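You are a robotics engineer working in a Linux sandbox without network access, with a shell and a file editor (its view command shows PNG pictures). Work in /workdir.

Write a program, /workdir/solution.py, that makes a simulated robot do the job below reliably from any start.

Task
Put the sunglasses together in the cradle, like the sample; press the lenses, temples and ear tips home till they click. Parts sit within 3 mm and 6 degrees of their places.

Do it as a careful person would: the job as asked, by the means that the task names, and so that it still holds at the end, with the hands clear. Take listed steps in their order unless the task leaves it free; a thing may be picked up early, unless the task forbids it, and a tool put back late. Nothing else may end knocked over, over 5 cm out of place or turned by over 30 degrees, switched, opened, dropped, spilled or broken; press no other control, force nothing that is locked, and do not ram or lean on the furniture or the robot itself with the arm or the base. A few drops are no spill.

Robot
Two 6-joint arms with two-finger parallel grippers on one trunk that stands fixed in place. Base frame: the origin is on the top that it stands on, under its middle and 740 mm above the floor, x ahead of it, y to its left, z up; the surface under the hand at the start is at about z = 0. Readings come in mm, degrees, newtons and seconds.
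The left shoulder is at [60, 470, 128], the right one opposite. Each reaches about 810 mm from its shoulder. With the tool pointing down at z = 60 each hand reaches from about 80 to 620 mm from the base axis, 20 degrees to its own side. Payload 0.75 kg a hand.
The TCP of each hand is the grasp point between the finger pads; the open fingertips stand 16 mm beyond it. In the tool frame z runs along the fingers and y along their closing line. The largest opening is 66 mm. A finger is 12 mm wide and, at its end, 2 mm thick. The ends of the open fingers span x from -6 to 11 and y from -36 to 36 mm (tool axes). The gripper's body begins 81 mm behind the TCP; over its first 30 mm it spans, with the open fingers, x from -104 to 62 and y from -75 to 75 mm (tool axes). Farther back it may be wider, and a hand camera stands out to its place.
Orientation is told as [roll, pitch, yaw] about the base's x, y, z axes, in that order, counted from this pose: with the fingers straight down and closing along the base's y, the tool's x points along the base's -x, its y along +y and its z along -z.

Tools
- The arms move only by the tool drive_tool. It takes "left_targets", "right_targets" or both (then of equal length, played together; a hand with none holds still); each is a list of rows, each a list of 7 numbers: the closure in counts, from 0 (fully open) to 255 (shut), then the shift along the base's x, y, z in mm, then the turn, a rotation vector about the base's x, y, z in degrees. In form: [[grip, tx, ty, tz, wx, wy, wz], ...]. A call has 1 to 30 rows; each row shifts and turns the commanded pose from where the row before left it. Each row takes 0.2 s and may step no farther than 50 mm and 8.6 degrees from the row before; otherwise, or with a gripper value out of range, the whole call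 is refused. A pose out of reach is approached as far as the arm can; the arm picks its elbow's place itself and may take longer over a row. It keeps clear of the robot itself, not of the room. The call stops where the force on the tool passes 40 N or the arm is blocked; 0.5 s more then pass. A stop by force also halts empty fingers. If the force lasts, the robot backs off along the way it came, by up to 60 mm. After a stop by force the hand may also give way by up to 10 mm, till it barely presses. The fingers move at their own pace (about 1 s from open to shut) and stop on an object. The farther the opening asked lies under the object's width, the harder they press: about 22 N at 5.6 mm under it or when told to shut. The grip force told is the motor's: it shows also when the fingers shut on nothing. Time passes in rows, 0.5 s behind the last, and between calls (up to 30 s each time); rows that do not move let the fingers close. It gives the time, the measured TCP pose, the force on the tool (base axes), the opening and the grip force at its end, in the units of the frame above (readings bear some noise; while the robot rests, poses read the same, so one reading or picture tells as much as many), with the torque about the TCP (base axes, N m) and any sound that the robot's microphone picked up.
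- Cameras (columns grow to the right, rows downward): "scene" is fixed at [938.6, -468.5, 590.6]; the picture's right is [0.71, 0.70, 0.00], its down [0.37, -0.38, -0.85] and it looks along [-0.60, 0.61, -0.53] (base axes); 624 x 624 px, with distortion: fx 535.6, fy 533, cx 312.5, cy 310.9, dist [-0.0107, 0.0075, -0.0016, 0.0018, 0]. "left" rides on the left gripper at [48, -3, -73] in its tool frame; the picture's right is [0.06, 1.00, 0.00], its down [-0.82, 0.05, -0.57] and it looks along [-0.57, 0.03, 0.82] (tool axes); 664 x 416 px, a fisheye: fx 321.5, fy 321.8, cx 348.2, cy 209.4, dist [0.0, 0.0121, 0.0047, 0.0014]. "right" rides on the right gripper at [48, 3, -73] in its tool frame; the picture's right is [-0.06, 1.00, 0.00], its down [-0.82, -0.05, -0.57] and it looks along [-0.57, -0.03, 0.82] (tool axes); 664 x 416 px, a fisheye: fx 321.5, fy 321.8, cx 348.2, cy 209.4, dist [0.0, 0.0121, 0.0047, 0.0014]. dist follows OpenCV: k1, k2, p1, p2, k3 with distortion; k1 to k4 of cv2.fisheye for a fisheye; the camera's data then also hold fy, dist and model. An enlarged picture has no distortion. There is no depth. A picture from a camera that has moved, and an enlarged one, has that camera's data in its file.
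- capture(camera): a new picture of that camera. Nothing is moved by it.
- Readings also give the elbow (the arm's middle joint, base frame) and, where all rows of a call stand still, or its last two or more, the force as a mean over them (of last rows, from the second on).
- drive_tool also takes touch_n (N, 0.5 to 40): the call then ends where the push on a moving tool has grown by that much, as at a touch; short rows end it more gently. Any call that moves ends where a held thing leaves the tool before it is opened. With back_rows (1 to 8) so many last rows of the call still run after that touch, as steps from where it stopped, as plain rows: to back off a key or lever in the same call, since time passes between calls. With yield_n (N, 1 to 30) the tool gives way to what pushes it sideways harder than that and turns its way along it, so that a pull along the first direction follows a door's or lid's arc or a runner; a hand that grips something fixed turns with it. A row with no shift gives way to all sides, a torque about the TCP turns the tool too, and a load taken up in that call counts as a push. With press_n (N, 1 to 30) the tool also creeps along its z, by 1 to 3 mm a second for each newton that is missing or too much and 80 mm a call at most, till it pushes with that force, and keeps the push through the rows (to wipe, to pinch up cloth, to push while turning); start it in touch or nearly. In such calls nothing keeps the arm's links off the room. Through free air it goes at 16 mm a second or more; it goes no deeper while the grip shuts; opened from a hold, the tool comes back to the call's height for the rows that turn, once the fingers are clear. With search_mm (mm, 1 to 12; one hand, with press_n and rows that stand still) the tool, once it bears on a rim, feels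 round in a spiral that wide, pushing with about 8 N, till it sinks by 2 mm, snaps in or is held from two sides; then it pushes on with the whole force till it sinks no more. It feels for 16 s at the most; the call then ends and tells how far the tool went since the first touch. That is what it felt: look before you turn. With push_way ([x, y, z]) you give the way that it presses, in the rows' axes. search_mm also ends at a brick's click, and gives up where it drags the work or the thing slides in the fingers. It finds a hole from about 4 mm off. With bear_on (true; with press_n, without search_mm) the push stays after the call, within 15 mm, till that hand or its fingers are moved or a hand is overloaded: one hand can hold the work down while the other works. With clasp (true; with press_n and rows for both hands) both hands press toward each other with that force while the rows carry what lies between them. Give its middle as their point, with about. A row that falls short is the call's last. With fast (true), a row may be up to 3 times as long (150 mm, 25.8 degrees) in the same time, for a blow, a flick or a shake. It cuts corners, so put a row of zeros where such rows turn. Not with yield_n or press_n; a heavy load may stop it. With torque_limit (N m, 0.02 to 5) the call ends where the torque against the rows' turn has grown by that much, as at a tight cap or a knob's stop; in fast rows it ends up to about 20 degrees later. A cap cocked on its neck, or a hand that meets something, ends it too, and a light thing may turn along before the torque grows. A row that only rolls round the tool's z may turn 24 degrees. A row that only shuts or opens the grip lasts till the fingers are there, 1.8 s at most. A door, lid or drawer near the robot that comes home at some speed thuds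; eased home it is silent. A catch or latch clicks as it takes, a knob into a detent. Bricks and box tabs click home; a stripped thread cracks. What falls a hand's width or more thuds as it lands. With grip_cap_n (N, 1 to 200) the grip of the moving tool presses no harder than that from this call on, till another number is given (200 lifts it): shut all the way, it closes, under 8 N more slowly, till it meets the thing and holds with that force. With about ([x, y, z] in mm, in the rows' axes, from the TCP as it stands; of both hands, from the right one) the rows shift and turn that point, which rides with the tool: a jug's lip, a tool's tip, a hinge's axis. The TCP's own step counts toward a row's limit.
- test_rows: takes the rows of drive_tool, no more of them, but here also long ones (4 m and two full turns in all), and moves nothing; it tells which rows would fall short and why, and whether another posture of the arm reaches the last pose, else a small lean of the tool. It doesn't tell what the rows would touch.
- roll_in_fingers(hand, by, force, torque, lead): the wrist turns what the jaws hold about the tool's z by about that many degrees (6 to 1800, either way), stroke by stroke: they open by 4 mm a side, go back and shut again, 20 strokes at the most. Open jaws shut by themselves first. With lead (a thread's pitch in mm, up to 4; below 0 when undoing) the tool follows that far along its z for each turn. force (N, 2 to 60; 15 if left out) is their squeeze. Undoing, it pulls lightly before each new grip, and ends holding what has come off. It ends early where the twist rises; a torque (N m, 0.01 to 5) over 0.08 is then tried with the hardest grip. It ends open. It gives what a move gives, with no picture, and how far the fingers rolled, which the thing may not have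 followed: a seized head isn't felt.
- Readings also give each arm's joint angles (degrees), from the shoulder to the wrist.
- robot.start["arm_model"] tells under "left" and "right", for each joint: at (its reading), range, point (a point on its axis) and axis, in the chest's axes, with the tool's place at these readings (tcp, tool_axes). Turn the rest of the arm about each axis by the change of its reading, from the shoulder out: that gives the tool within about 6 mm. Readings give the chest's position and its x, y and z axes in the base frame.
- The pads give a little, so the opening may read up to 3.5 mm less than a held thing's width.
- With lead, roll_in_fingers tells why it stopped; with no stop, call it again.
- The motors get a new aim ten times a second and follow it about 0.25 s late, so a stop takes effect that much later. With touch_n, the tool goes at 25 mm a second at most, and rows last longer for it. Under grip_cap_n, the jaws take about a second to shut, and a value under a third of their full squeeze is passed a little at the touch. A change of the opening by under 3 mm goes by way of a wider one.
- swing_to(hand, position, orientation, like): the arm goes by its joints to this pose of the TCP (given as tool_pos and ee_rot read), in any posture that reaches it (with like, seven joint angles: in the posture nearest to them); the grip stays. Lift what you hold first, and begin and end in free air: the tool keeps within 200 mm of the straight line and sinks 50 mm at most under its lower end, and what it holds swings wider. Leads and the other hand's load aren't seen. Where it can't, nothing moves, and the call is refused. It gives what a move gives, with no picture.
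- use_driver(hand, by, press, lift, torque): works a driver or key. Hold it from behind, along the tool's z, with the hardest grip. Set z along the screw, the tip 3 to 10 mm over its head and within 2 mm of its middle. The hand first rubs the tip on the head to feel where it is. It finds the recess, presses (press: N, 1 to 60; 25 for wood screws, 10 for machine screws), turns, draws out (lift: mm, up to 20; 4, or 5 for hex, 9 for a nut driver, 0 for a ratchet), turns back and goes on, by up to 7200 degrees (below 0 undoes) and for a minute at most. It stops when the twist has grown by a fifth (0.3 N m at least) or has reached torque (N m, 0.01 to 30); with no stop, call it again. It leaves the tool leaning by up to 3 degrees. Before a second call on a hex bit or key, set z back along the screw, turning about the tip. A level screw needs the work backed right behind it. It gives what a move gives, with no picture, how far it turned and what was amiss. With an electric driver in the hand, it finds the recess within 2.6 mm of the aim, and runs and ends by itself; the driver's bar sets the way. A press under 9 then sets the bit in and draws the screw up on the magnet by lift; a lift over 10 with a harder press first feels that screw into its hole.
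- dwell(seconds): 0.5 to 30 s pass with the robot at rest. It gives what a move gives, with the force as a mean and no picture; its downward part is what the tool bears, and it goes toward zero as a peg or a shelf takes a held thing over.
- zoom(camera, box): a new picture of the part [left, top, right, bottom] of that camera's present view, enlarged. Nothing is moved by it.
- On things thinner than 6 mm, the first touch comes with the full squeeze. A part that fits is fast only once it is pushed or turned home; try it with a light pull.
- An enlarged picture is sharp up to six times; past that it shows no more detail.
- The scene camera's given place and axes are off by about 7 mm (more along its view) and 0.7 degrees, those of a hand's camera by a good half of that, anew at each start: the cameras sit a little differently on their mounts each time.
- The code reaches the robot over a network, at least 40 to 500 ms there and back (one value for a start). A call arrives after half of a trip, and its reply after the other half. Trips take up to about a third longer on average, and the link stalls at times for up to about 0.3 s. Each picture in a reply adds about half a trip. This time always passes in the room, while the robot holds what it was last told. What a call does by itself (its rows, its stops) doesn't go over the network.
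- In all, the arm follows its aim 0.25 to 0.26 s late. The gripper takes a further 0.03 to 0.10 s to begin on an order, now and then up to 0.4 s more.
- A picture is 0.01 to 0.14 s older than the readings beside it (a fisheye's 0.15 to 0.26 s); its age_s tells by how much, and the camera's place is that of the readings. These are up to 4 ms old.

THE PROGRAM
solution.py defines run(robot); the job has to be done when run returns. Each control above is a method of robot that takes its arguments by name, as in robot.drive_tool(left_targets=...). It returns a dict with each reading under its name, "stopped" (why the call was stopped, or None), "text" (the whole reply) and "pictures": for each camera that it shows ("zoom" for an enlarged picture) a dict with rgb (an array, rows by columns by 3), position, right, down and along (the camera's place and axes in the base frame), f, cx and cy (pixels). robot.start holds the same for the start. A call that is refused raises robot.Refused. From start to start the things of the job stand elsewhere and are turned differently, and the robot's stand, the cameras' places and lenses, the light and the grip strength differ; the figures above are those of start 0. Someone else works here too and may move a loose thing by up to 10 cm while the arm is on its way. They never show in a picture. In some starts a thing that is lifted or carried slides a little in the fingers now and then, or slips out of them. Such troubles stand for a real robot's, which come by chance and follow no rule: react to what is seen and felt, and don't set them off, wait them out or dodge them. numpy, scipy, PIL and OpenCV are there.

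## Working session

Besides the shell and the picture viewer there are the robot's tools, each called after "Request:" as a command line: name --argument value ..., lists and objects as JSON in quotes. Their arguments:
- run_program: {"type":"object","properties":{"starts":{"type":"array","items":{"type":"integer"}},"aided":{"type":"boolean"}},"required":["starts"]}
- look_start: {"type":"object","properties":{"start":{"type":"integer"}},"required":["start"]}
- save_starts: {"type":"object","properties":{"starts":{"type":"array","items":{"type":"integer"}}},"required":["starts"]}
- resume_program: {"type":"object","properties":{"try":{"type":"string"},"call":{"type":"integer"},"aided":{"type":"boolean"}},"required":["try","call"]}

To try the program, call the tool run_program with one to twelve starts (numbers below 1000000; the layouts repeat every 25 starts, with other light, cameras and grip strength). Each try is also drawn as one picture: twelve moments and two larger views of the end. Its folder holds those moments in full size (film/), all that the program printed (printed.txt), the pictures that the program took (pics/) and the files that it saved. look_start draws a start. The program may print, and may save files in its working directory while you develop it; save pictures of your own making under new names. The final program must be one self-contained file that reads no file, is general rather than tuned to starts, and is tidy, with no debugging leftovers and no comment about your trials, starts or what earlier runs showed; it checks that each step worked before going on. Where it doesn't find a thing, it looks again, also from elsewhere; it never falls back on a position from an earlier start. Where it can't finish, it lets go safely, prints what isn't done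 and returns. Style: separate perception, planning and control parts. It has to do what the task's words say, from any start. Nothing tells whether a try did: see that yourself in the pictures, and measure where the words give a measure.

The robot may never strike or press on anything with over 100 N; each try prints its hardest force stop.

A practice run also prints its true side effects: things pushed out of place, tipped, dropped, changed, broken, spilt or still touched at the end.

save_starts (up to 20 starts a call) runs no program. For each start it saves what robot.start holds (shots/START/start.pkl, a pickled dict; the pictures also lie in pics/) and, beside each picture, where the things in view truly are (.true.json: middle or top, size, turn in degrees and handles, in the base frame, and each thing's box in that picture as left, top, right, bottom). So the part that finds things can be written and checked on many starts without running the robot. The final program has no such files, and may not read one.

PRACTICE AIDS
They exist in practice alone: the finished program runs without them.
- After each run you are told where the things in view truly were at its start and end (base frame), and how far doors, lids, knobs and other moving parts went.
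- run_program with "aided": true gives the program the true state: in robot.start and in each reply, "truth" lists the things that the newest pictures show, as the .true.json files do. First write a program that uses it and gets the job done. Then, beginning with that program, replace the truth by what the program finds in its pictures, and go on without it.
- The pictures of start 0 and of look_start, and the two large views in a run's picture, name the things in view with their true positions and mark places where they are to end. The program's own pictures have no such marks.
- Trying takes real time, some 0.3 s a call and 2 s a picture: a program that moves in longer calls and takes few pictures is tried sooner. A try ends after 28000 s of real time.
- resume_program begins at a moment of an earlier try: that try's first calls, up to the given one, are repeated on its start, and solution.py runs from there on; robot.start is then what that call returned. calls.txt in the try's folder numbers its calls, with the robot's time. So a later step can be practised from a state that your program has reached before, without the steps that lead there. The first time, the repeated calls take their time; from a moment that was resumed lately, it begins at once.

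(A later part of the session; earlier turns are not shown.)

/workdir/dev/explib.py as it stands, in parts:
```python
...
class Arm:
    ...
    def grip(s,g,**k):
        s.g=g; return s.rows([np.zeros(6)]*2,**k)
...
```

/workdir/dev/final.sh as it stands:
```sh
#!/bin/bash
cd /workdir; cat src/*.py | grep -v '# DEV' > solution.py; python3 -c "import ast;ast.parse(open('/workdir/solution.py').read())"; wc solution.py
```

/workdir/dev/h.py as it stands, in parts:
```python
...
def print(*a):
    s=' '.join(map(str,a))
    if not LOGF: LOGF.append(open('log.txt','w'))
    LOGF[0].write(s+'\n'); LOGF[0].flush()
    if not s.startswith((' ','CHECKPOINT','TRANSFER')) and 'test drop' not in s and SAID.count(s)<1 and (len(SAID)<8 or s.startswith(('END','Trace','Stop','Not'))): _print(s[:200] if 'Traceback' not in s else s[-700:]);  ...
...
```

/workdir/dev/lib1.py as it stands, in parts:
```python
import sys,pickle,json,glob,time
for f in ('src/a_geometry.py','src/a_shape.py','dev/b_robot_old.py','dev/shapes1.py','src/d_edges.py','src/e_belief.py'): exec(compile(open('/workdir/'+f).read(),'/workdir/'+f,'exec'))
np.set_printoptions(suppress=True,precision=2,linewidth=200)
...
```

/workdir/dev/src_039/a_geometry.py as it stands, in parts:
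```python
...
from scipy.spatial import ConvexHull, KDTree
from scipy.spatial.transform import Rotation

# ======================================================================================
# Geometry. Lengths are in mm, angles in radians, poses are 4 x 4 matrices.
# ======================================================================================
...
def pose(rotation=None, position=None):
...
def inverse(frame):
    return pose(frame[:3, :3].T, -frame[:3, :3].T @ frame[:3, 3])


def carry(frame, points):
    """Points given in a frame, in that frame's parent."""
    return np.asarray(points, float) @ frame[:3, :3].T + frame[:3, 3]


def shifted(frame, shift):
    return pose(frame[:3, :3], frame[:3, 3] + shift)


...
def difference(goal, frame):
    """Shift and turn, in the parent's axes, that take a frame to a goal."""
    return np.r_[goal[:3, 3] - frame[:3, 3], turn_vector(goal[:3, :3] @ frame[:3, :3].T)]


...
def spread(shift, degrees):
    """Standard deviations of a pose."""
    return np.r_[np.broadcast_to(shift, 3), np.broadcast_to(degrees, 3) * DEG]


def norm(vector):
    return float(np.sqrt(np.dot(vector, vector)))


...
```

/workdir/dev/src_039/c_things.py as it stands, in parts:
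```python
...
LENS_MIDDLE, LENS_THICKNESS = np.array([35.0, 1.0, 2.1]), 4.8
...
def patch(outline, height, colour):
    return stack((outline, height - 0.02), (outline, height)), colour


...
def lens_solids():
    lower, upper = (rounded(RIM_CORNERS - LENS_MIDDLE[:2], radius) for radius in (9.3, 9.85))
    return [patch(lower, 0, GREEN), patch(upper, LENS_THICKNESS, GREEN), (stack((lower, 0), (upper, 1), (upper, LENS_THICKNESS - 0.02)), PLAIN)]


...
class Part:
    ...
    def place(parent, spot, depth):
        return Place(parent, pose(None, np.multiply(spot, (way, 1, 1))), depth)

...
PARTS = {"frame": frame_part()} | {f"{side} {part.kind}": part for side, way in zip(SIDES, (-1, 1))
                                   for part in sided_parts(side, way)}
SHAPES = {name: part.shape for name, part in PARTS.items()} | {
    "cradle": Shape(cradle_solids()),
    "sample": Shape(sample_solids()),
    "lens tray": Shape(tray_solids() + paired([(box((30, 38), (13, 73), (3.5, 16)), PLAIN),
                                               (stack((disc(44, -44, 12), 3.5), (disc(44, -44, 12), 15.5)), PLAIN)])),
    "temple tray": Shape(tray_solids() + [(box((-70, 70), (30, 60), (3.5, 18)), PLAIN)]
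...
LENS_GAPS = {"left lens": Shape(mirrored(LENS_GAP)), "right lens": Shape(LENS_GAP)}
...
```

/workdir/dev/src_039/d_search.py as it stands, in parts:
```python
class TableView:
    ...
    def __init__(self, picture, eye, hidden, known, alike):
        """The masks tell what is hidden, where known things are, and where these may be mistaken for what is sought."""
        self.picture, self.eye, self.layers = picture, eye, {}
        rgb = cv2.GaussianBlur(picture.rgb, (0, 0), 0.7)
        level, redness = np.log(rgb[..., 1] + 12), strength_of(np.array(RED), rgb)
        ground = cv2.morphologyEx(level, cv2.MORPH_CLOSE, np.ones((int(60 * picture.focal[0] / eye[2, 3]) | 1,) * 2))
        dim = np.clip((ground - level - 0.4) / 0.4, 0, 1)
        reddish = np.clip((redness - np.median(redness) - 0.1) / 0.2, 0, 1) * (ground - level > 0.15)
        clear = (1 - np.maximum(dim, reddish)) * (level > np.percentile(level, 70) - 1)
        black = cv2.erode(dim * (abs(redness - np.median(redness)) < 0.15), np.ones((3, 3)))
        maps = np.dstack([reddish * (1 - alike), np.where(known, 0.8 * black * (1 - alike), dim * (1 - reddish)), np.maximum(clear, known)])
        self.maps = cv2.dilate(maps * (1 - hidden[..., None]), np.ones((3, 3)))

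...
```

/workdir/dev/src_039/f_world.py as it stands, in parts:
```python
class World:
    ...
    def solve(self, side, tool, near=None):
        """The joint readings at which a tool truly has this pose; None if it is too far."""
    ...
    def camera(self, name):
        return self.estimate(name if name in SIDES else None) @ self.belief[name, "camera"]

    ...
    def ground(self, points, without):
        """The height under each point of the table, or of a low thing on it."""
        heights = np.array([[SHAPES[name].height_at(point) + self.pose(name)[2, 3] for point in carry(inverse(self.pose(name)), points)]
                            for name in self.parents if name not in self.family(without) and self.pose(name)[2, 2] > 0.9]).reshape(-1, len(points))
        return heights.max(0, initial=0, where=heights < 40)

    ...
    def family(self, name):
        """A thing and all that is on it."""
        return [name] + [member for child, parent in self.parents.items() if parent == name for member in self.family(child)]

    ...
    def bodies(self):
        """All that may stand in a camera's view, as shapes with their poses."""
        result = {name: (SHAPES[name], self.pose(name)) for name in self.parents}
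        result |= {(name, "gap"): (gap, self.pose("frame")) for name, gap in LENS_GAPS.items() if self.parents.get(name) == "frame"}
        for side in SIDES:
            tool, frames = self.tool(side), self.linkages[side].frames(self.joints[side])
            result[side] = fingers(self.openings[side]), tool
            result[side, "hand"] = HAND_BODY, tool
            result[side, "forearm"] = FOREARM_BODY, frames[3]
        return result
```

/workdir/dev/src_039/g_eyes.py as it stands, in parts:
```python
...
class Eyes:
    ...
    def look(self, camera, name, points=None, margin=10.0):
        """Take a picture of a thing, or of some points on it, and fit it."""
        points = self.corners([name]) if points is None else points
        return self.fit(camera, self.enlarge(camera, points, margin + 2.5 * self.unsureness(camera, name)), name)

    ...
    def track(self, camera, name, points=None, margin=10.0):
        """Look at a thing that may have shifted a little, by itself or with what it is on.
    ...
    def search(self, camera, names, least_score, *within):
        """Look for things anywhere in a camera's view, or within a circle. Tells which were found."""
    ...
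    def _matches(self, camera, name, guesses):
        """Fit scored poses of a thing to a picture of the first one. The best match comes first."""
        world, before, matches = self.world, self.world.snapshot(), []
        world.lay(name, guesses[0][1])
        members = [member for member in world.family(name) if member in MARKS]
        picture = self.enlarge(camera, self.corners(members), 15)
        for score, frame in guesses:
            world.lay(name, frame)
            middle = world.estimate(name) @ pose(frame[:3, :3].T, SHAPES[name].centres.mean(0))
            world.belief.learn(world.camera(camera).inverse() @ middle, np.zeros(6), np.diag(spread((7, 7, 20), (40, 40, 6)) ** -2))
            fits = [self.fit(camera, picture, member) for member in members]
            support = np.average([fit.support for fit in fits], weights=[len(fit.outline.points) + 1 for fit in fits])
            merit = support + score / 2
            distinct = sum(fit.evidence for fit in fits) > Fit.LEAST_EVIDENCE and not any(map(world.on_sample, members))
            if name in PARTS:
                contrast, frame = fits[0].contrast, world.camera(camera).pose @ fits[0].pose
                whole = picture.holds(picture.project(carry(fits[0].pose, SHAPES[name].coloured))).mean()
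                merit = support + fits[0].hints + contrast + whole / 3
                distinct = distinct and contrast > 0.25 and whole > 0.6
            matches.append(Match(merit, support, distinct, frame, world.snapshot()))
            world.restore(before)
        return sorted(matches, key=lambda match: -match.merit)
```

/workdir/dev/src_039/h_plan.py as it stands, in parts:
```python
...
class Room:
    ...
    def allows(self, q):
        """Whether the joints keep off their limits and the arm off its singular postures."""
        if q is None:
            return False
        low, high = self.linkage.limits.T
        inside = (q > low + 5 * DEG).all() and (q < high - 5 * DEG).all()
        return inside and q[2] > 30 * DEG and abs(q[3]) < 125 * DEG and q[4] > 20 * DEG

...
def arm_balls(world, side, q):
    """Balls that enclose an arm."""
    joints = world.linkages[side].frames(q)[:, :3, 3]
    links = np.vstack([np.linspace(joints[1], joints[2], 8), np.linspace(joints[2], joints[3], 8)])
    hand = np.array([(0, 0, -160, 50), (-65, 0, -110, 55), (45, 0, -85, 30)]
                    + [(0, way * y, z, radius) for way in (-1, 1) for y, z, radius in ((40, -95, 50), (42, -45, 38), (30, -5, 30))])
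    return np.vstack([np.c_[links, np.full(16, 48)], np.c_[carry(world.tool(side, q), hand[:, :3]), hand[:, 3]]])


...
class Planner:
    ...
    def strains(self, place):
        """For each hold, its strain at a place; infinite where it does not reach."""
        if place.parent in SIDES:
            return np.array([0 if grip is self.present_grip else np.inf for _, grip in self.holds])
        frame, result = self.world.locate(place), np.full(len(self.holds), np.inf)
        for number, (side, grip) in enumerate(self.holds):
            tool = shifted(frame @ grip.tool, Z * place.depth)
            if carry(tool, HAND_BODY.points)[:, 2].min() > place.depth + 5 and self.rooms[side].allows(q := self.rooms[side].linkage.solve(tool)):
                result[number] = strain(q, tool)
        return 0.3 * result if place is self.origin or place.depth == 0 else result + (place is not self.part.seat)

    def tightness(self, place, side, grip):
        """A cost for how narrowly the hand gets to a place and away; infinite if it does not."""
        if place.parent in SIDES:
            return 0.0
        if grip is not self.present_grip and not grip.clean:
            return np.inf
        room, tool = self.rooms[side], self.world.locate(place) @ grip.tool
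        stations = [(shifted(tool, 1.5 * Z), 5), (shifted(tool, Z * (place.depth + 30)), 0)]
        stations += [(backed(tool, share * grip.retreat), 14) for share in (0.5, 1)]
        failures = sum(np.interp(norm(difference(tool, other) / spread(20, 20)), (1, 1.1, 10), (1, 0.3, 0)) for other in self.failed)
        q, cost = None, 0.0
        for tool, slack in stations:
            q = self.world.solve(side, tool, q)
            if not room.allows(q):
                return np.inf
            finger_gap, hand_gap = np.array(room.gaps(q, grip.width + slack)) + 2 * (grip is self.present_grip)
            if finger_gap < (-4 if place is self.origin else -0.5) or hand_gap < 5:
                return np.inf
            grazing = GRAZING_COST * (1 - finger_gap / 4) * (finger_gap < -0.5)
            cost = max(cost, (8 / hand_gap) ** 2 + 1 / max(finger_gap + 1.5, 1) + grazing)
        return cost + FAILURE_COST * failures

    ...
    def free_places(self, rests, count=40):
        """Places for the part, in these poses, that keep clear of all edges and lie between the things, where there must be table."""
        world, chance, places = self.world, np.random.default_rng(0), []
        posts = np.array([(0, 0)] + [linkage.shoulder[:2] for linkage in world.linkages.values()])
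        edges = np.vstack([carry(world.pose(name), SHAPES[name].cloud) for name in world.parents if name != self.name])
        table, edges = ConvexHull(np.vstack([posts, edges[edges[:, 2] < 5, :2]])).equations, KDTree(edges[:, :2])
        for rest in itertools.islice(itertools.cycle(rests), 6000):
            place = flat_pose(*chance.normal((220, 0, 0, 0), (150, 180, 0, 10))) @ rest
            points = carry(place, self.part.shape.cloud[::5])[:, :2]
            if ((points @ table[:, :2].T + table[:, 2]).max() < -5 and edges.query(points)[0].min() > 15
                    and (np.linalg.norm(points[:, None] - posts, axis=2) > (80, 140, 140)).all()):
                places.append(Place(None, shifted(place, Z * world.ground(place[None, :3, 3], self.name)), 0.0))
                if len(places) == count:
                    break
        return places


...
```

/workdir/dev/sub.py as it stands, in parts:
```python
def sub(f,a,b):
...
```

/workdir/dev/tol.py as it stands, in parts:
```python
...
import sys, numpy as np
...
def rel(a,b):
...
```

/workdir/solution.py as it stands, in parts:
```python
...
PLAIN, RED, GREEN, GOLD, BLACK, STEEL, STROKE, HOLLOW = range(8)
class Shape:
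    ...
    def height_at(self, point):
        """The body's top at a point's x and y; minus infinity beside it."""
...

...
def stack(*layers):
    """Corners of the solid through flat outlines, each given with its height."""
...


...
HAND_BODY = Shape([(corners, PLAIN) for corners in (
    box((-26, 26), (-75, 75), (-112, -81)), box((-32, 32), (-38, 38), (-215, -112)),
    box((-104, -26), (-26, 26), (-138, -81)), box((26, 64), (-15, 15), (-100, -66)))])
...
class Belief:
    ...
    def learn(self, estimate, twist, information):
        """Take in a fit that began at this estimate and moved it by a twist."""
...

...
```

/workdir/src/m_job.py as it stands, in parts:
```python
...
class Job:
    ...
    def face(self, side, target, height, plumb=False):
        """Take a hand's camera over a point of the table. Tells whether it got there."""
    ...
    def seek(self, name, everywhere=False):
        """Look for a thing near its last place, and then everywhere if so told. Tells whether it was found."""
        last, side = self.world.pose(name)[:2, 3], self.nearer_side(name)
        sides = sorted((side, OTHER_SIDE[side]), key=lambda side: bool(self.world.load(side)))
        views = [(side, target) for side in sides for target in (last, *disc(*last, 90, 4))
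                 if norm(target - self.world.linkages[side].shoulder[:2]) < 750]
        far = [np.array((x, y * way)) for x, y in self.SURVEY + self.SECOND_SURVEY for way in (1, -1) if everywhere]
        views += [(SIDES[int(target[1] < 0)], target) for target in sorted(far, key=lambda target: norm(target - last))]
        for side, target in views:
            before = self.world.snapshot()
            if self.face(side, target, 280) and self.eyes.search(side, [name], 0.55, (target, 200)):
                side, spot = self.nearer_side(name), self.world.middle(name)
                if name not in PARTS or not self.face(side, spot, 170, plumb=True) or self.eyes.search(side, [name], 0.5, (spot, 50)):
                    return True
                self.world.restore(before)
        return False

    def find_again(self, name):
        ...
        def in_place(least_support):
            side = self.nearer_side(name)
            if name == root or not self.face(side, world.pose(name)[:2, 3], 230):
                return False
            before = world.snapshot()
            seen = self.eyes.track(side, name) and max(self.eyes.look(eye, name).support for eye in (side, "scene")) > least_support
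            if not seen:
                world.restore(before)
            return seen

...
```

```bash
cd /workdir && mkdir -p dev/src_040 && cp src/*.py dev/src_040/ && cat > /tmp/tidy.py <<'EOF'
import sys; sys.path.insert(0,'dev')
from sub import sub
sub('src/a_geometry.py','import Rotation\n\n#','import Rotation\n\n\n#')
sub('src/c_things.py','''    return [patch(lower, 0, GREEN), patch(upper, LENS_THICKNESS, GREEN), (stack((lower, 0), (upper, 1), (upper, LENS_THICKNESS - 0.02)), PLAIN)]
''','''    body = stack((lower, 0), (upper, 1), (upper, LENS_THICKNESS - 0.02))
    return [patch(lower, 0, GREEN), patch(upper, LENS_THICKNESS, GREEN), (body, PLAIN)]
''')
sub('src/d_search.py','''        maps = np.dstack([reddish * (1 - alike), np.where(known, 0.8 * black * (1 - alike), dim * (1 - reddish)), np.maximum(clear, known)])
''','''        dark = np.where(known, 0.8 * black * (1 - alike), dim * (1 - reddish))
        maps = np.dstack([reddish * (1 - alike), dark, np.maximum(clear, known)])
''')
sub('src/f_world.py','''        heights = np.array([[SHAPES[name].height_at(point) + self.pose(name)[2, 3] for point in carry(inverse(self.pose(name)), points)]
                            for name in self.parents if name not in self.family(without) and self.pose(name)[2, 2] > 0.9]).reshape(-1, len(points))
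''','''        things = [(SHAPES[name], self.pose(name)) for name in self.parents if name not in self.family(without)]
        heights = np.array([[shape.height_at(point) + frame[2, 3] for point in carry(inverse(frame), points)]
                            for shape, frame in things if frame[2, 2] > 0.9]).reshape(-1, len(points))
''')
sub('src/f_world.py','''        result |= {(name, "gap"): (gap, self.pose("frame")) for name, gap in LENS_GAPS.items() if self.parents.get(name) == "frame"}
''','''        result |= {(name, "gap"): (gap, self.pose("frame"))
                   for name, gap in LENS_GAPS.items() if self.parents.get(name) == "frame"}
''')
sub('src/g_eyes.py','''            world.belief.learn(world.camera(camera).inverse() @ middle, np.zeros(6), np.diag(spread((7, 7, 20), (40, 40, 6)) ** -2))
''','''            doubt = spread((7, 7, 20), (40, 40, 6))
            world.belief.learn(world.camera(camera).inverse() @ middle, np.zeros(6), np.diag(doubt ** -2))
''')
sub('src/h_plan.py','''    hand = np.array([(0, 0, -160, 50), (-65, 0, -110, 55), (45, 0, -85, 30)]
                    + [(0, way * y, z, radius) for way in (-1, 1) for y, z, radius in ((40, -95, 50), (42, -45, 38), (30, -5, 30))])
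''','''    jaws = [(0, way * y, z, radius) for way in (-1, 1) for y, z, radius in ((40, -95, 50), (42, -45, 38), (30, -5, 30))]
    hand = np.array([(0, 0, -160, 50), (-65, 0, -110, 55), (45, 0, -85, 30)] + jaws)
''')
sub('src/h_plan.py','''            tool = shifted(frame @ grip.tool, Z * place.depth)
            if carry(tool, HAND_BODY.points)[:, 2].min() > place.depth + 5 and self.rooms[side].allows(q := self.rooms[side].linkage.solve(tool)):
''','''            room, tool = self.rooms[side], shifted(frame @ grip.tool, Z * place.depth)
            if carry(tool, HAND_BODY.points)[:, 2].min() > place.depth + 5 and room.allows(q := room.linkage.solve(tool)):
''')
sub('src/h_plan.py','''        failures = sum(np.interp(norm(difference(tool, other) / spread(20, 20)), (1, 1.1, 10), (1, 0.3, 0)) for other in self.failed)
''','''        failures = sum(np.interp(norm(difference(tool, other) / spread(20, 20)), (1, 1.1, 10), (1, 0.3, 0))
                       for other in self.failed)
''')
sub('src/h_plan.py','''        """Places for the part, in these poses, that keep clear of all edges and lie between the things, where there must be table."""
''','''        """Places for the part, in these poses, that keep clear of all edges.
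        They lie between the things, where there must be table."""
''')
sub('src/m_job.py','''                if name not in PARTS or not self.face(side, spot, 170, plumb=True) or self.eyes.search(side, [name], 0.5, (spot, 50)):
''','''                close = name in PARTS and self.face(side, spot, 170, plumb=True)
                if not close or self.eyes.search(side, [name], 0.5, (spot, 50)):
''')
sub('src/m_job.py','''            seen = self.eyes.track(side, name) and max(self.eyes.look(eye, name).support for eye in (side, "scene")) > least_support
''','''            seen = (self.eyes.track(side, name)
                    and max(self.eyes.look(eye, name).support for eye in (side, "scene")) > least_support)
''')
EOF
python3 /tmp/tidy.py; dev/final.sh; python3 dev/lint.py; awk 'length>130' solution.py; diff <(cat runs/040_start210/solution.py) solution.py | grep -c '^[<>]'; python3 -c "
import solution; print(list(solution.PARTS))"; grep -n -i 'open(\|truth\|pickle\|trial\|start [0-9]\|run [0-9]\|debug\|sleep' solution.py; grep -n '^\s*# \|  # ' solution.py | grep -v '====' | cut -c1-170
```

```text
  2229  13372 116649 solution.py
[]
    yield Part("lens", lens, grips, spread((2, 2, 1), 3), place("frame", LENS_MIDDLE, 2.9), place("lens tray", (-44, -44.3, 16), 0))
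38
['frame', 'left lens', 'left temple', 'left ear tip', 'right lens', 'right temple', 'right ear tip']
1196:        def trial(give, swing=0, sink=0, roll=0):
1209:        best = unmoved = trial(3)
1213:            best = max([unmoved] + [trial(3, *slide) for slide in slides], key=lambda result: result[0])
1215:            closer = trial(min(max(fit.travel() for fit in best[1]), 3))
14:# Geometry. Lengths are in mm, angles in radians, poses are 4 x 4 matrices.
220:# Models: the robot.
230:CAMERA_SLANT = 26.0  # degrees between the fingers and the camera's line of sight to their tips
310:# Models: the things of the job. In each, x runs to the glasses' right, y to the brow and z up.
402:        # Seen end on, a tall part shows little of itself and hides its seat.
467:        # Seen from its side, the hook does not show how it is turned in the fingers.
495:# The gap between a lens and its rim shows no clear edge, so it is taken as a piece of the frame.
538:# Perception: fitting a shape's outline to a picture.
602:        # At a grazing angle a glossy face mirrors the room and pales; of a narrow one, the wrong edge would be taken.
606:        # A lens's rim mirrors the room, too, so only its nearer face shows.
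796:                # Blur and rounded edges make the whole outline seem a little fatter or thinner, which tells nothing.
872:# Perception: a Kalman filter over the things' poses and the errors of the robot's readings.
1115:        # A picture is older than its readings, so the arm has to rest first.
1136:        picture.rgb = np.maximum(picture.rgb, 0.4 * np.percentile(picture.rgb, 75))  # blots out the fingers' inner edges
1180:        # A tall part seen end on shows little of itself; the part that it stands on vouches for it.
1227:            # A loose part's height is not known well enough to tell that what it lies on hides it.
1314:# Planning: free room, routes and grips.
1581:# Control: one arm.
1754:# Control: the job.
1871:    # Finding things.
1981:    # Handling parts.
2082:        # The arm creeps while the fingers shut, and a lens has little height to spare.
2134:            # A lens goes into its rim only till the fingertips rest on that.
2146:            # A temple that has popped out would come along with an ear tip that is lifted from it.
2169:    # Pressing parts home.
2177:                # An ear tip may roll between the fingers, and so turn on its pin.
```

```bash
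cd /workdir && python3 - <<'EOF'
import sys; sys.path.insert(0,'dev')
from sub import sub
sub('src/c_things.py','''place("frame", LENS_MIDDLE, 2.9), place("lens tray", (-44, -44.3, 16), 0))''','''place("frame", LENS_MIDDLE, 2.9),
               place("lens tray", (-44, -44.3, 16), 0))''')
EOF
dev/final.sh; python3 dev/lint.py; rm -rf __pycache__; md5sum solution.py
```

```text
  2230  13372 116664 solution.py
[]
245ecf97ef412f42b94e7adb0a586a14  solution.py
```

Request:
run_program --starts '[211,212,213,214,215,216,217,218,219,220,221,222]'

```text
start 211: the program ran to its end; ended at 576 s after 438 calls; force stops 0; side effects: none; picture: runs/041_start211/film.png
truly, at the start (base frame, mm): frame cradle middle [454.0, -22.0, 11.0], turned 146.0 degrees; sunglasses frame middle [363.0, -313.0, 19.0], turned -73.0 degrees; left tinted lens middle [432.0, -337.0, 19.0], turned 104.0 degrees; right tinted lens middle [452.0, -423.0, 19.0], turned 104.0 degrees; left temple middle [352.0, 194.0, 62.0], turned 73.0 degrees; right temple middle [375.0, 269.0, 62.0], turned 73.0 degrees; ear tip middle [440.0, 167.0, 41.0], turned 73.0 degrees; ear tip middle [463.0, 244.0, 41.0], turned 73.0 degrees; job tray middle [406.0, 219.0, 14.0], turned 73.0 degrees; mounted sample middle [158.0, 61.0, 90.0], turned 124.0 degrees; job tray middle [399.0, -391.0, 8.0], turned 104.0 degrees
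truly, at the end (base frame, mm): frame cradle middle [454.0, -22.0, 11.0], turned 146.0 degrees; sunglasses frame middle [454.0, -22.0, 21.0], turned 146.0 degrees; left tinted lens middle [483.0, -41.0, 19.0], turned 146.0 degrees; right tinted lens middle [425.0, -2.0, 19.0], turned 146.0 degrees; left temple middle [504.0, -68.0, 71.0], turned 146.0 degrees; right temple middle [392.0, 8.0, 71.0], turned 147.0 degrees; ear tip middle [507.0, -61.0, 134.0], turned 145.0 degrees; ear tip middle [398.0, 13.0, 134.0], turned 146.0 degrees; job tray middle [399.0, -391.0, 8.0], turned 104.0 degrees; job tray middle [406.0, 219.0, 14.0], turned 73.0 degrees; face cloth middle [242.0, 708.0, 19.0], its own corners [[196.0, 809.0, 3.0], [189.0, 672.0, 6.0], [279.0, 580.0, 3.0], [319.0, 760.0, 4.0]], 32% lying open
frame: stopped in row 16 (right hand): the held thing left the tool; the commanded pose is now the measured one
frame: the frame is not seen where it was
left temple: it has slid in the fingers

start 212: the program ran to its end; ended at 381 s after 311 calls; force stops 0; side effects: none; picture: runs/041_start212/film.png
truly, at the start (base frame, mm): frame cradle middle [339.0, 7.0, 11.0], turned -168.0 degrees; sunglasses frame middle [135.0, -324.0, 12.0], turned -35.0 degrees; left tinted lens middle [325.0, -269.0, 19.0], turned 113.0 degrees; right tinted lens middle [360.0, -351.0, 19.0], turned 113.0 degrees; left temple middle [245.0, 214.0, 62.0], turned 77.0 degrees; right temple middle [262.0, 290.0, 62.0], turned 77.0 degrees; ear tip middle [334.0, 192.0, 41.0], turned 77.0 degrees; ear tip middle [352.0, 270.0, 41.0], turned 77.0 degrees; job tray middle [297.0, 242.0, 14.0], turned 77.0 degrees; job tray middle [301.0, -328.0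, 8.0], turned 113.0 degrees; mounted sample middle [-4.0, -173.0, 90.0], turned 91.0 degrees
truly, at the end (base frame, mm): frame cradle middle [339.0, 7.0, 11.0], turned -168.0 degrees; sunglasses frame middle [339.0, 7.0, 21.0], turned -169.0 degrees; left tinted lens middle [373.0, 13.0, 19.0], turned -170.0 degrees; right tinted lens middle [305.0, 1.0, 19.0], turned -170.0 degrees; left temple middle [407.0, 9.0, 71.0], turned -168.0 degrees; right temple middle [274.0, -15.0, 71.0], turned -169.0 degrees; ear tip middle [404.0, 16.0, 135.0], turned -169.0 degrees; ear tip middle [275.0, -8.0, 135.0], turned -168.0 degrees; job tray middle [301.0, -328.0, 8.0], turned 113.0 degrees; job tray middle [299.0, 241.0, 14.0], turned 77.0 degrees

start 213: the program ran to its end; ended at 521 s after 363 calls; force stops 0; side effects: none; picture: runs/041_start213/film.png
truly, at the start (base frame, mm): frame cradle middle [438.0, -104.0, 11.0], turned 19.0 degrees; sunglasses frame middle [242.0, -322.0, 7.0], turned 63.0 degrees; left tinted lens middle [435.0, -282.0, 19.0], turned 83.0 degrees; right tinted lens middle [424.0, -369.0, 19.0], turned 83.0 degrees; left temple middle [373.0, 244.0, 62.0], turned 92.0 degrees; right temple middle [370.0, 323.0, 62.0], turned 92.0 degrees; ear tip middle [465.0, 247.0, 41.0], turned 92.0 degrees; ear tip middle [462.0, 327.0, 41.0], turned 92.0 degrees; mounted sample middle [149.0, 100.0, 90.0], turned 84.0 degrees; job tray middle [416.0, 285.0, 14.0], turned 92.0 degrees; job tray middle [385.0, -320.0, 8.0], turned 83.0 degrees
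truly, at the end (base frame, mm): frame cradle middle [438.0, -104.0, 11.0], turned 19.0 degrees; sunglasses frame middle [438.0, -103.0, 21.0], turned 17.0 degrees; left tinted lens middle [405.0, -114.0, 19.0], turned 16.0 degrees; right tinted lens middle [471.0, -93.0, 19.0], turned 16.0 degrees; left temple middle [370.0, -114.0, 71.0], turned 17.0 degrees; right temple middle [500.0, -74.0, 71.0], turned 17.0 degrees; ear tip middle [375.0, -120.0, 134.0], turned 18.0 degrees; ear tip middle [500.0, -81.0, 134.0], turned 18.0 degrees; job tray middle [385.0, -320.0, 8.0], turned 83.0 degrees; job tray middle [417.0, 284.0, 14.0], turned 92.0 degrees
right lens: it has slipped out of the fingers

start 214: the program ran to its end; ended at 348 s after 315 calls; force stops 0; side effects: none; picture: runs/041_start214/film.png
truly, at the start (base frame, mm): frame cradle middle [301.0, -90.0, 11.0], turned 29.0 degrees; sunglasses frame middle [326.0, -455.0, 16.0], turned 95.0 degrees; left tinted lens middle [372.0, -307.0, 19.0], turned 95.0 degrees; right tinted lens middle [379.0, -396.0, 19.0], turned 95.0 degrees; left temple middle [328.0, 155.0, 62.0], turned 111.0 degrees; right temple middle [299.0, 228.0, 62.0], turned 111.0 degrees; ear tip middle [414.0, 188.0, 41.0], turned 111.0 degrees; ear tip middle [385.0, 263.0, 41.0], turned 111.0 degrees; job tray middle [355.0, 208.0, 14.0], turned 111.0 degrees; job tray middle [331.0, -355.0, 8.0], turned 95.0 degrees; mounted sample middle [79.0, -184.0, 90.0], turned 110.0 degrees
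truly, at the end (base frame, mm): frame cradle middle [301.0, -90.0, 11.0], turned 29.0 degrees; sunglasses frame middle [300.0, -90.0, 21.0], turned 27.0 degrees; left tinted lens middle [270.0, -106.0, 19.0], turned 29.0 degrees; right tinted lens middle [331.0, -74.0, 19.0], turned 28.0 degrees; left temple middle [236.0, -112.0, 71.0], turned 28.0 degrees; right temple middle [356.0, -50.0, 71.0], turned 29.0 degrees; ear tip middle [241.0, -117.0, 134.0], turned 28.0 degrees; ear tip middle [357.0, -57.0, 134.0], turned 28.0 degrees; job tray middle [331.0, -355.0, 8.0], turned 95.0 degrees; job tray middle [358.0, 208.0, 14.0], turned 111.0 degrees; face cloth middle [192.0, 708.0, 19.0], its own corners [[146.0, 809.0, 3.0], [139.0, 672.0, 6.0], [229.0, 580.0, 3.0], [269.0, 760.0, 4.0]], 32% lying open; mounted sample middle [79.0, -184.0, 90.0], turned 110.0 degrees

start 215: the program ran to its end; ended at 356 s after 313 calls; force stops 0; side effects: none; picture: runs/041_start215/film.png
truly, at the start (base frame, mm): frame cradle middle [289.0, -26.0, 11.0], turned -13.0 degrees; sunglasses frame middle [304.0, -230.0, 19.0], turned -124.0 degrees; left tinted lens middle [383.0, -272.0, 19.0], turned 55.0 degrees; right tinted lens middle [333.0, -345.0, 19.0], turned 55.0 degrees; left temple middle [315.0, 276.0, 62.0], turned 53.0 degrees; right temple middle [362.0, 339.0, 62.0], turned 53.0 degrees; ear tip middle [389.0, 220.0, 41.0], turned 53.0 degrees; ear tip middle [437.0, 284.0, 41.0], turned 53.0 degrees; job tray middle [321.0, -283.0, 8.0], turned 55.0 degrees; job tray middle [375.0, 280.0, 14.0], turned 53.0 degrees; mounted sample middle [112.0, 37.0, 90.0], turned 88.0 degrees
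truly, at the end (base frame, mm): frame cradle middle [289.0, -26.0, 11.0], turned -13.0 degrees; sunglasses frame middle [290.0, -26.0, 21.0], turned -11.0 degrees; left tinted lens middle [256.0, -19.0, 19.0], turned -11.0 degrees; right tinted lens middle [324.0, -33.0, 19.0], turned -12.0 degrees; left temple middle [225.0, -3.0, 71.0], turned -12.0 degrees; right temple middle [358.0, -29.0, 71.0], turned -10.0 degrees; ear tip middle [226.0, -11.0, 134.0], turned -12.0 degrees; ear tip middle [355.0, -36.0, 134.0], turned -10.0 degrees; job tray middle [373.0, 277.0, 14.0], turned 53.0 degrees; job tray middle [321.0, -283.0, 8.0], turned 55.0 degrees

start 216: the program ran to its end; ended at 521 s after 364 calls; force stops 0; side effects: none; picture: runs/041_start216/film.png
truly, at the start (base frame, mm): frame cradle middle [424.0, 19.0, 11.0], turned -2.0 degrees; sunglasses frame middle [293.0, -440.0, 19.0], turned -137.0 degrees; left tinted lens middle [409.0, -316.0, 19.0], turned 86.0 degrees; right tinted lens middle [404.0, -404.0, 19.0], turned 86.0 degrees; left temple middle [284.0, 198.0, 62.0], turned 99.0 degrees; right temple middle [271.0, 275.0, 62.0], turned 99.0 degrees; ear tip middle [375.0, 212.0, 41.0], turned 99.0 degrees; ear tip middle [362.0, 291.0, 41.0], turned 99.0 degrees; job tray middle [322.0, 244.0, 14.0], turned 99.0 degrees; mounted sample middle [115.0, -198.0, 90.0], turned 127.0 degrees; job tray middle [362.0, -358.0, 8.0], turned 86.0 degrees
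truly, at the end (base frame, mm): frame cradle middle [424.0, 19.0, 11.0], turned -2.0 degrees; sunglasses frame middle [423.0, 19.0, 21.0], turned -2.0 degrees; left tinted lens middle [389.0, 20.0, 19.0], turned -3.0 degrees; right tinted lens middle [458.0, 18.0, 19.0], turned -2.0 degrees; left temple middle [356.0, 32.0, 71.0], turned -3.0 degrees; right temple middle [491.0, 27.0, 71.0], turned -2.0 degrees; ear tip middle [358.0, 24.0, 135.0], turned -3.0 degrees; ear tip middle [489.0, 20.0, 134.0], turned -3.0 degrees; job tray middle [362.0, -358.0, 8.0], turned 86.0 degrees; job tray middle [325.0, 242.0, 14.0], turned 99.0 degrees; mounted sample middle [115.0, -198.0, 90.0], turned 127.0 degrees; face cloth middle [192.0, 708.0, 19.0], its own corners [[146.0, 809.0, 3.0], [139.0, 672.0, 6.0], [229.0, 580.0, 3.0], [269.0, 760.0, 4.0]], 32% lying open
left lens: the right hand does not get to its place

start 217: the program ran to its end; ended at 440 s after 342 calls; force stops 0; side effects: none; picture: runs/041_start217/film.png
truly, at the start (base frame, mm): frame cradle middle [168.0, -24.0, 11.0], turned 77.0 degrees; sunglasses frame middle [187.0, 255.0, 16.0], turned -7.0 degrees; left tinted lens middle [74.0, 212.0, 19.0], turned -85.0 degrees; right tinted lens middle [66.0, 300.0, 19.0], turned -85.0 degrees; left temple middle [119.0, -262.0, 62.0], turned -91.0 degrees; right temple middle [118.0, -340.0, 62.0], turned -91.0 degrees; ear tip middle [27.0, -260.0, 41.0], turned -91.0 degrees; ear tip middle [26.0, -340.0, 41.0], turned -91.0 degrees; job tray middle [74.0, -300.0, 14.0], turned -91.0 degrees; mounted sample middle [394.0, -99.0, 90.0], turned -71.0 degrees; job tray middle [114.0, 260.0, 8.0], turned -85.0 degrees
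truly, at the end (base frame, mm): frame cradle middle [168.0, -24.0, 11.0], turned 77.0 degrees; sunglasses frame middle [167.0, -25.0, 21.0], turned 75.0 degrees; left tinted lens middle [158.0, -58.0, 19.0], turned 75.0 degrees; right tinted lens middle [177.0, 9.0, 19.0], turned 76.0 degrees; left temple middle [140.0, -88.0, 71.0], turned 74.0 degrees; right temple middle [175.0, 43.0, 71.0], turned 76.0 degrees; ear tip middle [147.0, -87.0, 134.0], turned 73.0 degrees; ear tip middle [182.0, 39.0, 134.0], turned 75.0 degrees; job tray middle [74.0, -299.0, 14.0], turned -91.0 degrees; job tray middle [114.0, 260.0, 8.0], turned -85.0 degrees; mounted sample middle [394.0, -99.0, 90.0], turned -71.0 degrees; face cloth middle [258.0, -758.0, 19.0], its own corners [[304.0, -859.0, 3.0], [311.0, -722.0, 6.0], [221.0, -630.0, 3.0], [182.0, -810.0, 4.0]], 32% lying open; lens towel middle [439.0, -753.0, 14.0], its own corners [[399.0, -726.0, 4.0], [375.0, -671.0, 22.0], [562.0, -745.0, 1.0], [469.0, -865.0, 4.0]], 37% lying open
left ear tip: it has slid in the fingers

start 218: the program ran to its end; ended at 426 s after 330 calls; force stops 0; side effects: none; picture: runs/041_start218/film.png
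truly, at the start (base frame, mm): frame cradle middle [175.0, 41.0, 11.0], turned -35.0 degrees; sunglasses frame middle [174.0, -124.0, 13.0], turned 160.0 degrees; left tinted lens middle [132.0, -190.0, 19.0], turned 66.0 degrees; right tinted lens middle [97.0, -271.0, 19.0], turned 66.0 degrees; left temple middle [100.0, 229.0, 62.0], turned 97.0 degrees; right temple middle [90.0, 307.0, 62.0], turned 97.0 degrees; ear tip middle [191.0, 240.0, 41.0], turned 97.0 degrees; ear tip middle [181.0, 319.0, 41.0], turned 97.0 degrees; job tray middle [139.0, 274.0, 14.0], turned 97.0 degrees; job tray middle [73.0, -213.0, 8.0], turned 66.0 degrees
truly, at the end (base frame, mm): frame cradle middle [175.0, 41.0, 11.0], turned -35.0 degrees; sunglasses frame middle [175.0, 42.0, 21.0], turned -34.0 degrees; left tinted lens middle [147.0, 61.0, 19.0], turned -33.0 degrees; right tinted lens middle [204.0, 22.0, 19.0], turned -33.0 degrees; left temple middle [125.0, 88.0, 71.0], turned -33.0 degrees; right temple middle [238.0, 13.0, 71.0], turned -35.0 degrees; ear tip middle [123.0, 80.0, 134.0], turned -33.0 degrees; ear tip middle [232.0, 8.0, 134.0], turned -34.0 degrees; job tray middle [139.0, 274.0, 14.0], turned 97.0 degrees; job tray middle [73.0, -213.0, 8.0], turned 66.0 degrees
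frame: it has slid in the fingers
right lens: it has slid in the fingers

start 219: the program ran to its end; ended at 386 s after 311 calls; force stops 0; side effects: none; picture: runs/041_start219/film.png
truly, at the start (base frame, mm): frame cradle middle [277.0, -45.0, 11.0], turned -163.0 degrees; sunglasses frame middle [443.0, -30.0, 7.0], turned 112.0 degrees; left tinted lens middle [305.0, -211.0, 19.0], turned 96.0 degrees; right tinted lens middle [315.0, -299.0, 19.0], turned 96.0 degrees; left temple middle [346.0, 231.0, 62.0], turned 83.0 degrees; right temple middle [355.0, 309.0, 62.0], turned 83.0 degrees; ear tip middle [438.0, 220.0, 41.0], turned 83.0 degrees; ear tip middle [447.0, 299.0, 41.0], turned 83.0 degrees; job tray middle [266.0, -260.0, 8.0], turned 96.0 degrees; job tray middle [395.0, 265.0, 14.0], turned 83.0 degrees; mounted sample middle [117.0, 160.0, 90.0], turned 116.0 degrees
truly, at the end (base frame, mm): frame cradle middle [277.0, -45.0, 11.0], turned -163.0 degrees; sunglasses frame middle [278.0, -45.0, 21.0], turned -165.0 degrees; left tinted lens middle [311.0, -35.0, 19.0], turned -163.0 degrees; right tinted lens middle [245.0, -54.0, 19.0], turned -163.0 degrees; left temple middle [346.0, -36.0, 71.0], turned -165.0 degrees; right temple middle [215.0, -73.0, 71.0], turned -163.0 degrees; ear tip middle [342.0, -30.0, 134.0], turned -165.0 degrees; ear tip middle [216.0, -65.0, 134.0], turned -163.0 degrees; job tray middle [396.0, 264.0, 14.0], turned 84.0 degrees; job tray middle [266.0, -259.0, 8.0], turned 96.0 degrees; mounted sample middle [117.0, 160.0, 90.0], turned 116.0 degrees
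left lens: it has slid in the fingers

start 220: the program ran to its end; ended at 528 s after 326 calls; force stops 0; side effects: none; picture: runs/041_start220/film.png
truly, at the start (base frame, mm): frame cradle middle [167.0, -23.0, 11.0], turned 146.0 degrees; sunglasses frame middle [236.0, -331.0, 12.0], turned 112.0 degrees; left tinted lens middle [109.0, -219.0, 19.0], turned 108.0 degrees; right tinted lens middle [137.0, -303.0, 19.0], turned 108.0 degrees; left temple middle [55.0, 223.0, 62.0], turned 87.0 degrees; right temple middle [60.0, 301.0, 62.0], turned 87.0 degrees; ear tip middle [147.0, 217.0, 41.0], turned 87.0 degrees; ear tip middle [152.0, 297.0, 41.0], turned 87.0 degrees; job tray middle [81.0, -275.0, 8.0], turned 108.0 degrees; job tray middle [102.0, 260.0, 14.0], turned 87.0 degrees
truly, at the end (base frame, mm): frame cradle middle [168.0, -22.0, 11.0], turned 145.0 degrees; sunglasses frame middle [167.0, -21.0, 21.0], turned 144.0 degrees; left tinted lens middle [195.0, -42.0, 19.0], turned 143.0 degrees; right tinted lens middle [139.0, -1.0, 19.0], turned 144.0 degrees; left temple middle [216.0, -70.0, 71.0], turned 144.0 degrees; right temple middle [107.0, 11.0, 71.0], turned 145.0 degrees; ear tip middle [218.0, -63.0, 134.0], turned 145.0 degrees; ear tip middle [113.0, 15.0, 134.0], turned 146.0 degrees; job tray middle [81.0, -275.0, 8.0], turned 108.0 degrees; job tray middle [102.0, 257.0, 14.0], turned 86.0 degrees

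start 221: the program ran to its end; ended at 472 s after 323 calls; force stops 0; side effects: none; picture: runs/041_start221/film.png
truly, at the start (base frame, mm): frame cradle middle [456.0, -56.0, 11.0], turned 17.0 degrees; sunglasses frame middle [241.0, -301.0, 20.0], turned -136.0 degrees; left tinted lens middle [381.0, -226.0, 19.0], turned 82.0 degrees; right tinted lens middle [369.0, -314.0, 19.0], turned 82.0 degrees; left temple middle [346.0, 206.0, 62.0], turned 75.0 degrees; right temple middle [365.0, 282.0, 62.0], turned 75.0 degrees; ear tip middle [435.0, 182.0, 41.0], turned 75.0 degrees; ear tip middle [455.0, 259.0, 41.0], turned 75.0 degrees; job tray middle [331.0, -264.0, 8.0], turned 82.0 degrees; job tray middle [399.0, 233.0, 14.0], turned 75.0 degrees; mounted sample middle [179.0, 112.0, 90.0], turned 111.0 degrees
truly, at the end (base frame, mm): frame cradle middle [456.0, -56.0, 11.0], turned 17.0 degrees; sunglasses frame middle [455.0, -56.0, 21.0], turned 17.0 degrees; left tinted lens middle [422.0, -66.0, 19.0], turned 16.0 degrees; right tinted lens middle [488.0, -46.0, 19.0], turned 17.0 degrees; left temple middle [387.0, -65.0, 71.0], turned 16.0 degrees; right temple middle [517.0, -27.0, 71.0], turned 17.0 degrees; ear tip middle [391.0, -71.0, 134.0], turned 16.0 degrees; ear tip middle [517.0, -34.0, 134.0], turned 18.0 degrees; job tray middle [331.0, -264.0, 8.0], turned 82.0 degrees; job tray middle [399.0, 231.0, 14.0], turned 75.0 degrees; mounted sample middle [179.0, 112.0, 90.0], turned 111.0 degrees; face cloth middle [242.0, 758.0, 19.0], its own corners [[196.0, 859.0, 3.0], [189.0, 722.0, 6.0], [279.0, 630.0, 3.0], [319.0, 810.0, 4.0]], 32% lying open

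start 222: the program ran to its end; ended at 447 s after 357 calls; force stops 0; side effects: none; picture: runs/041_start222/film.png
truly, at the start (base frame, mm): frame cradle middle [174.0, -44.0, 11.0], turned 154.0 degrees; sunglasses frame middle [-95.0, -149.0, 13.0], turned 126.0 degrees; left tinted lens middle [100.0, -233.0, 19.0], turned 97.0 degrees; right tinted lens middle [110.0, -321.0, 19.0], turned 97.0 degrees; left temple middle [90.0, 192.0, 62.0], turned 109.0 degrees; right temple middle [65.0, 266.0, 62.0], turned 109.0 degrees; ear tip middle [178.0, 221.0, 41.0], turned 109.0 degrees; ear tip middle [152.0, 296.0, 41.0], turned 109.0 degrees; job tray middle [120.0, 243.0, 14.0], turned 109.0 degrees; job tray middle [61.0, -282.0, 8.0], turned 97.0 degrees
truly, at the end (base frame, mm): frame cradle middle [174.0, -44.0, 11.0], turned 154.0 degrees; sunglasses frame middle [174.0, -44.0, 21.0], turned 154.0 degrees; left tinted lens middle [206.0, -59.0, 19.0], turned 154.0 degrees; right tinted lens middle [143.0, -29.0, 19.0], turned 155.0 degrees; left temple middle [231.0, -83.0, 71.0], turned 155.0 degrees; right temple middle [109.0, -24.0, 71.0], turned 154.0 degrees; ear tip middle [232.0, -75.0, 134.0], turned 154.0 degrees; ear tip middle [114.0, -18.0, 134.0], turned 154.0 degrees; job tray middle [120.0, 244.0, 14.0], turned 108.0 degrees; job tray middle [61.0, -282.0, 8.0], turned 97.0 degrees
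```

```bash
cd /workdir && cat > dev/r041.txt <<'EOF'
211|454 -22 146|454 -22 146|483 -41 146|425 -2 146|504 -68 146|392 8 147|507 -61 145|398 13 146
212|339 7 -168|339 7 -169|373 13 -170|305 1 -170|407 9 -168|274 -15 -169|404 16 -169|275 -8 -168
213|438 -104 19|438 -103 17|405 -114 16|471 -93 16|370 -114 17|500 -74 17|375 -120 18|500 -81 18
214|301 -90 29|300 -90 27|270 -106 29|331 -74 28|236 -112 28|356 -50 29|241 -117 28|357 -57 28
215|289 -26 -13|290 -26 -11|256 -19 -11|324 -33 -12|225 -3 -12|358 -29 -10|226 -11 -12|355 -36 -10
216|424 19 -2|423 19 -2|389 20 -3|458 18 -2|356 32 -3|491 27 -2|358 24 -3|489 20 -3
217|168 -24 77|167 -25 75|158 -58 75|177 9 76|140 -88 74|175 43 76|147 -87 73|182 39 75
218|175 41 -35|175 42 -34|147 61 -33|204 22 -33|125 88 -33|238 13 -35|123 80 -33|232 8 -34
219|277 -45 -163|278 -45 -165|311 -35 -163|245 -54 -163|346 -36 -165|215 -73 -163|342 -30 -165|216 -65 -163
220|168 -22 145|167 -21 144|195 -42 143|139 -1 144|216 -70 144|107 11 145|218 -63 145|113 15 146
221|456 -56 17|455 -56 17|422 -66 16|488 -46 17|387 -65 16|517 -27 17|391 -71 16|517 -34 18
222|174 -44 154|174 -44 154|206 -59 154|143 -29 155|231 -83 155|109 -24 154|232 -75 154|114 -18 154
EOF
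cat dev/r040.txt dev/r041.txt > /tmp/both.txt; python3 dev/tol.py /tmp/both.txt | sed -n '1p;14,$p'; cat runs/041_*/printed.txt | sort | uniq -c
```

```text
[[0.0, 0.0, 0.0], [-34.7, -0.1, 0.0], [34.7, -0.1, 0.0], [-67.7, 10.1, 0.0], [67.7, 10.1, 0.0], [-65.6, 2.9, 0.0], [65.6, 2.9, 0.0]]
211 from cradle: mm [0.  0.4 0.6 0.6 0.6 0.3 0.8] deg 1.0  from frame max 0.8
212 from cradle: mm [0.  1.3 1.1 2.2 2.2 1.8 1.6] deg 2.0  from frame max 1.1
213 from cradle: mm [1.  1.4 0.3 2.6 2.1 2.6 1.5] deg 3.0  from frame max 0.9
214 from cradle: mm [1.  1.1 0.8 2.1 1.8 2.6 1.3] deg 2.0  from frame max 1.0
215 from cradle: mm [1.  1.1 1.5 2.1 2.5 2.6 2.4] deg 3.0  from frame max 0.5
216 from cradle: mm [1.  0.3 0.7 0.8 1.1 0.6 0.7] deg 1.0  from frame max 0.7
217 from cradle: mm [1.4 2.3 1.4 2.9 2.1 3.4 2.6] deg 4.0  from frame max 1.1
218 from cradle: mm [1.  0.5 1.2 0.4 3.1 1.  2.8] deg 2.0  from frame max 1.3
219 from cradle: mm [1.  0.9 1.6 1.7 1.5 2.  2.1] deg 2.0  from frame max 1.3
220 from cradle: mm [1.4 1.5 1.2 1.9 2.5 2.3 1.8] deg 2.0  from frame max 1.2
221 from cradle: mm [1.  0.9 1.2 1.7 0.9 2.  0.8] deg 1.0  from frame max 1.5
222 from cradle: mm [0.  0.8 0.3 0.6 0.7 0.5 0.2] deg 1.0  from frame max 0.8
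      1 frame: it has slid in the fingers
      1 frame: stopped in row 16 (right hand): the held thing left the tool; the commanded pose is now the measured one
      1 frame: the frame is not seen where it was
      1 left ear tip: it has slid in the fingers
      1 left lens: it has slid in the fingers
      1 left lens: the right hand does not get to its place
      1 left temple: it has slid in the fingers
      1 right lens: it has slid in the fingers
      1 right lens: it has slipped out of the fingers
```

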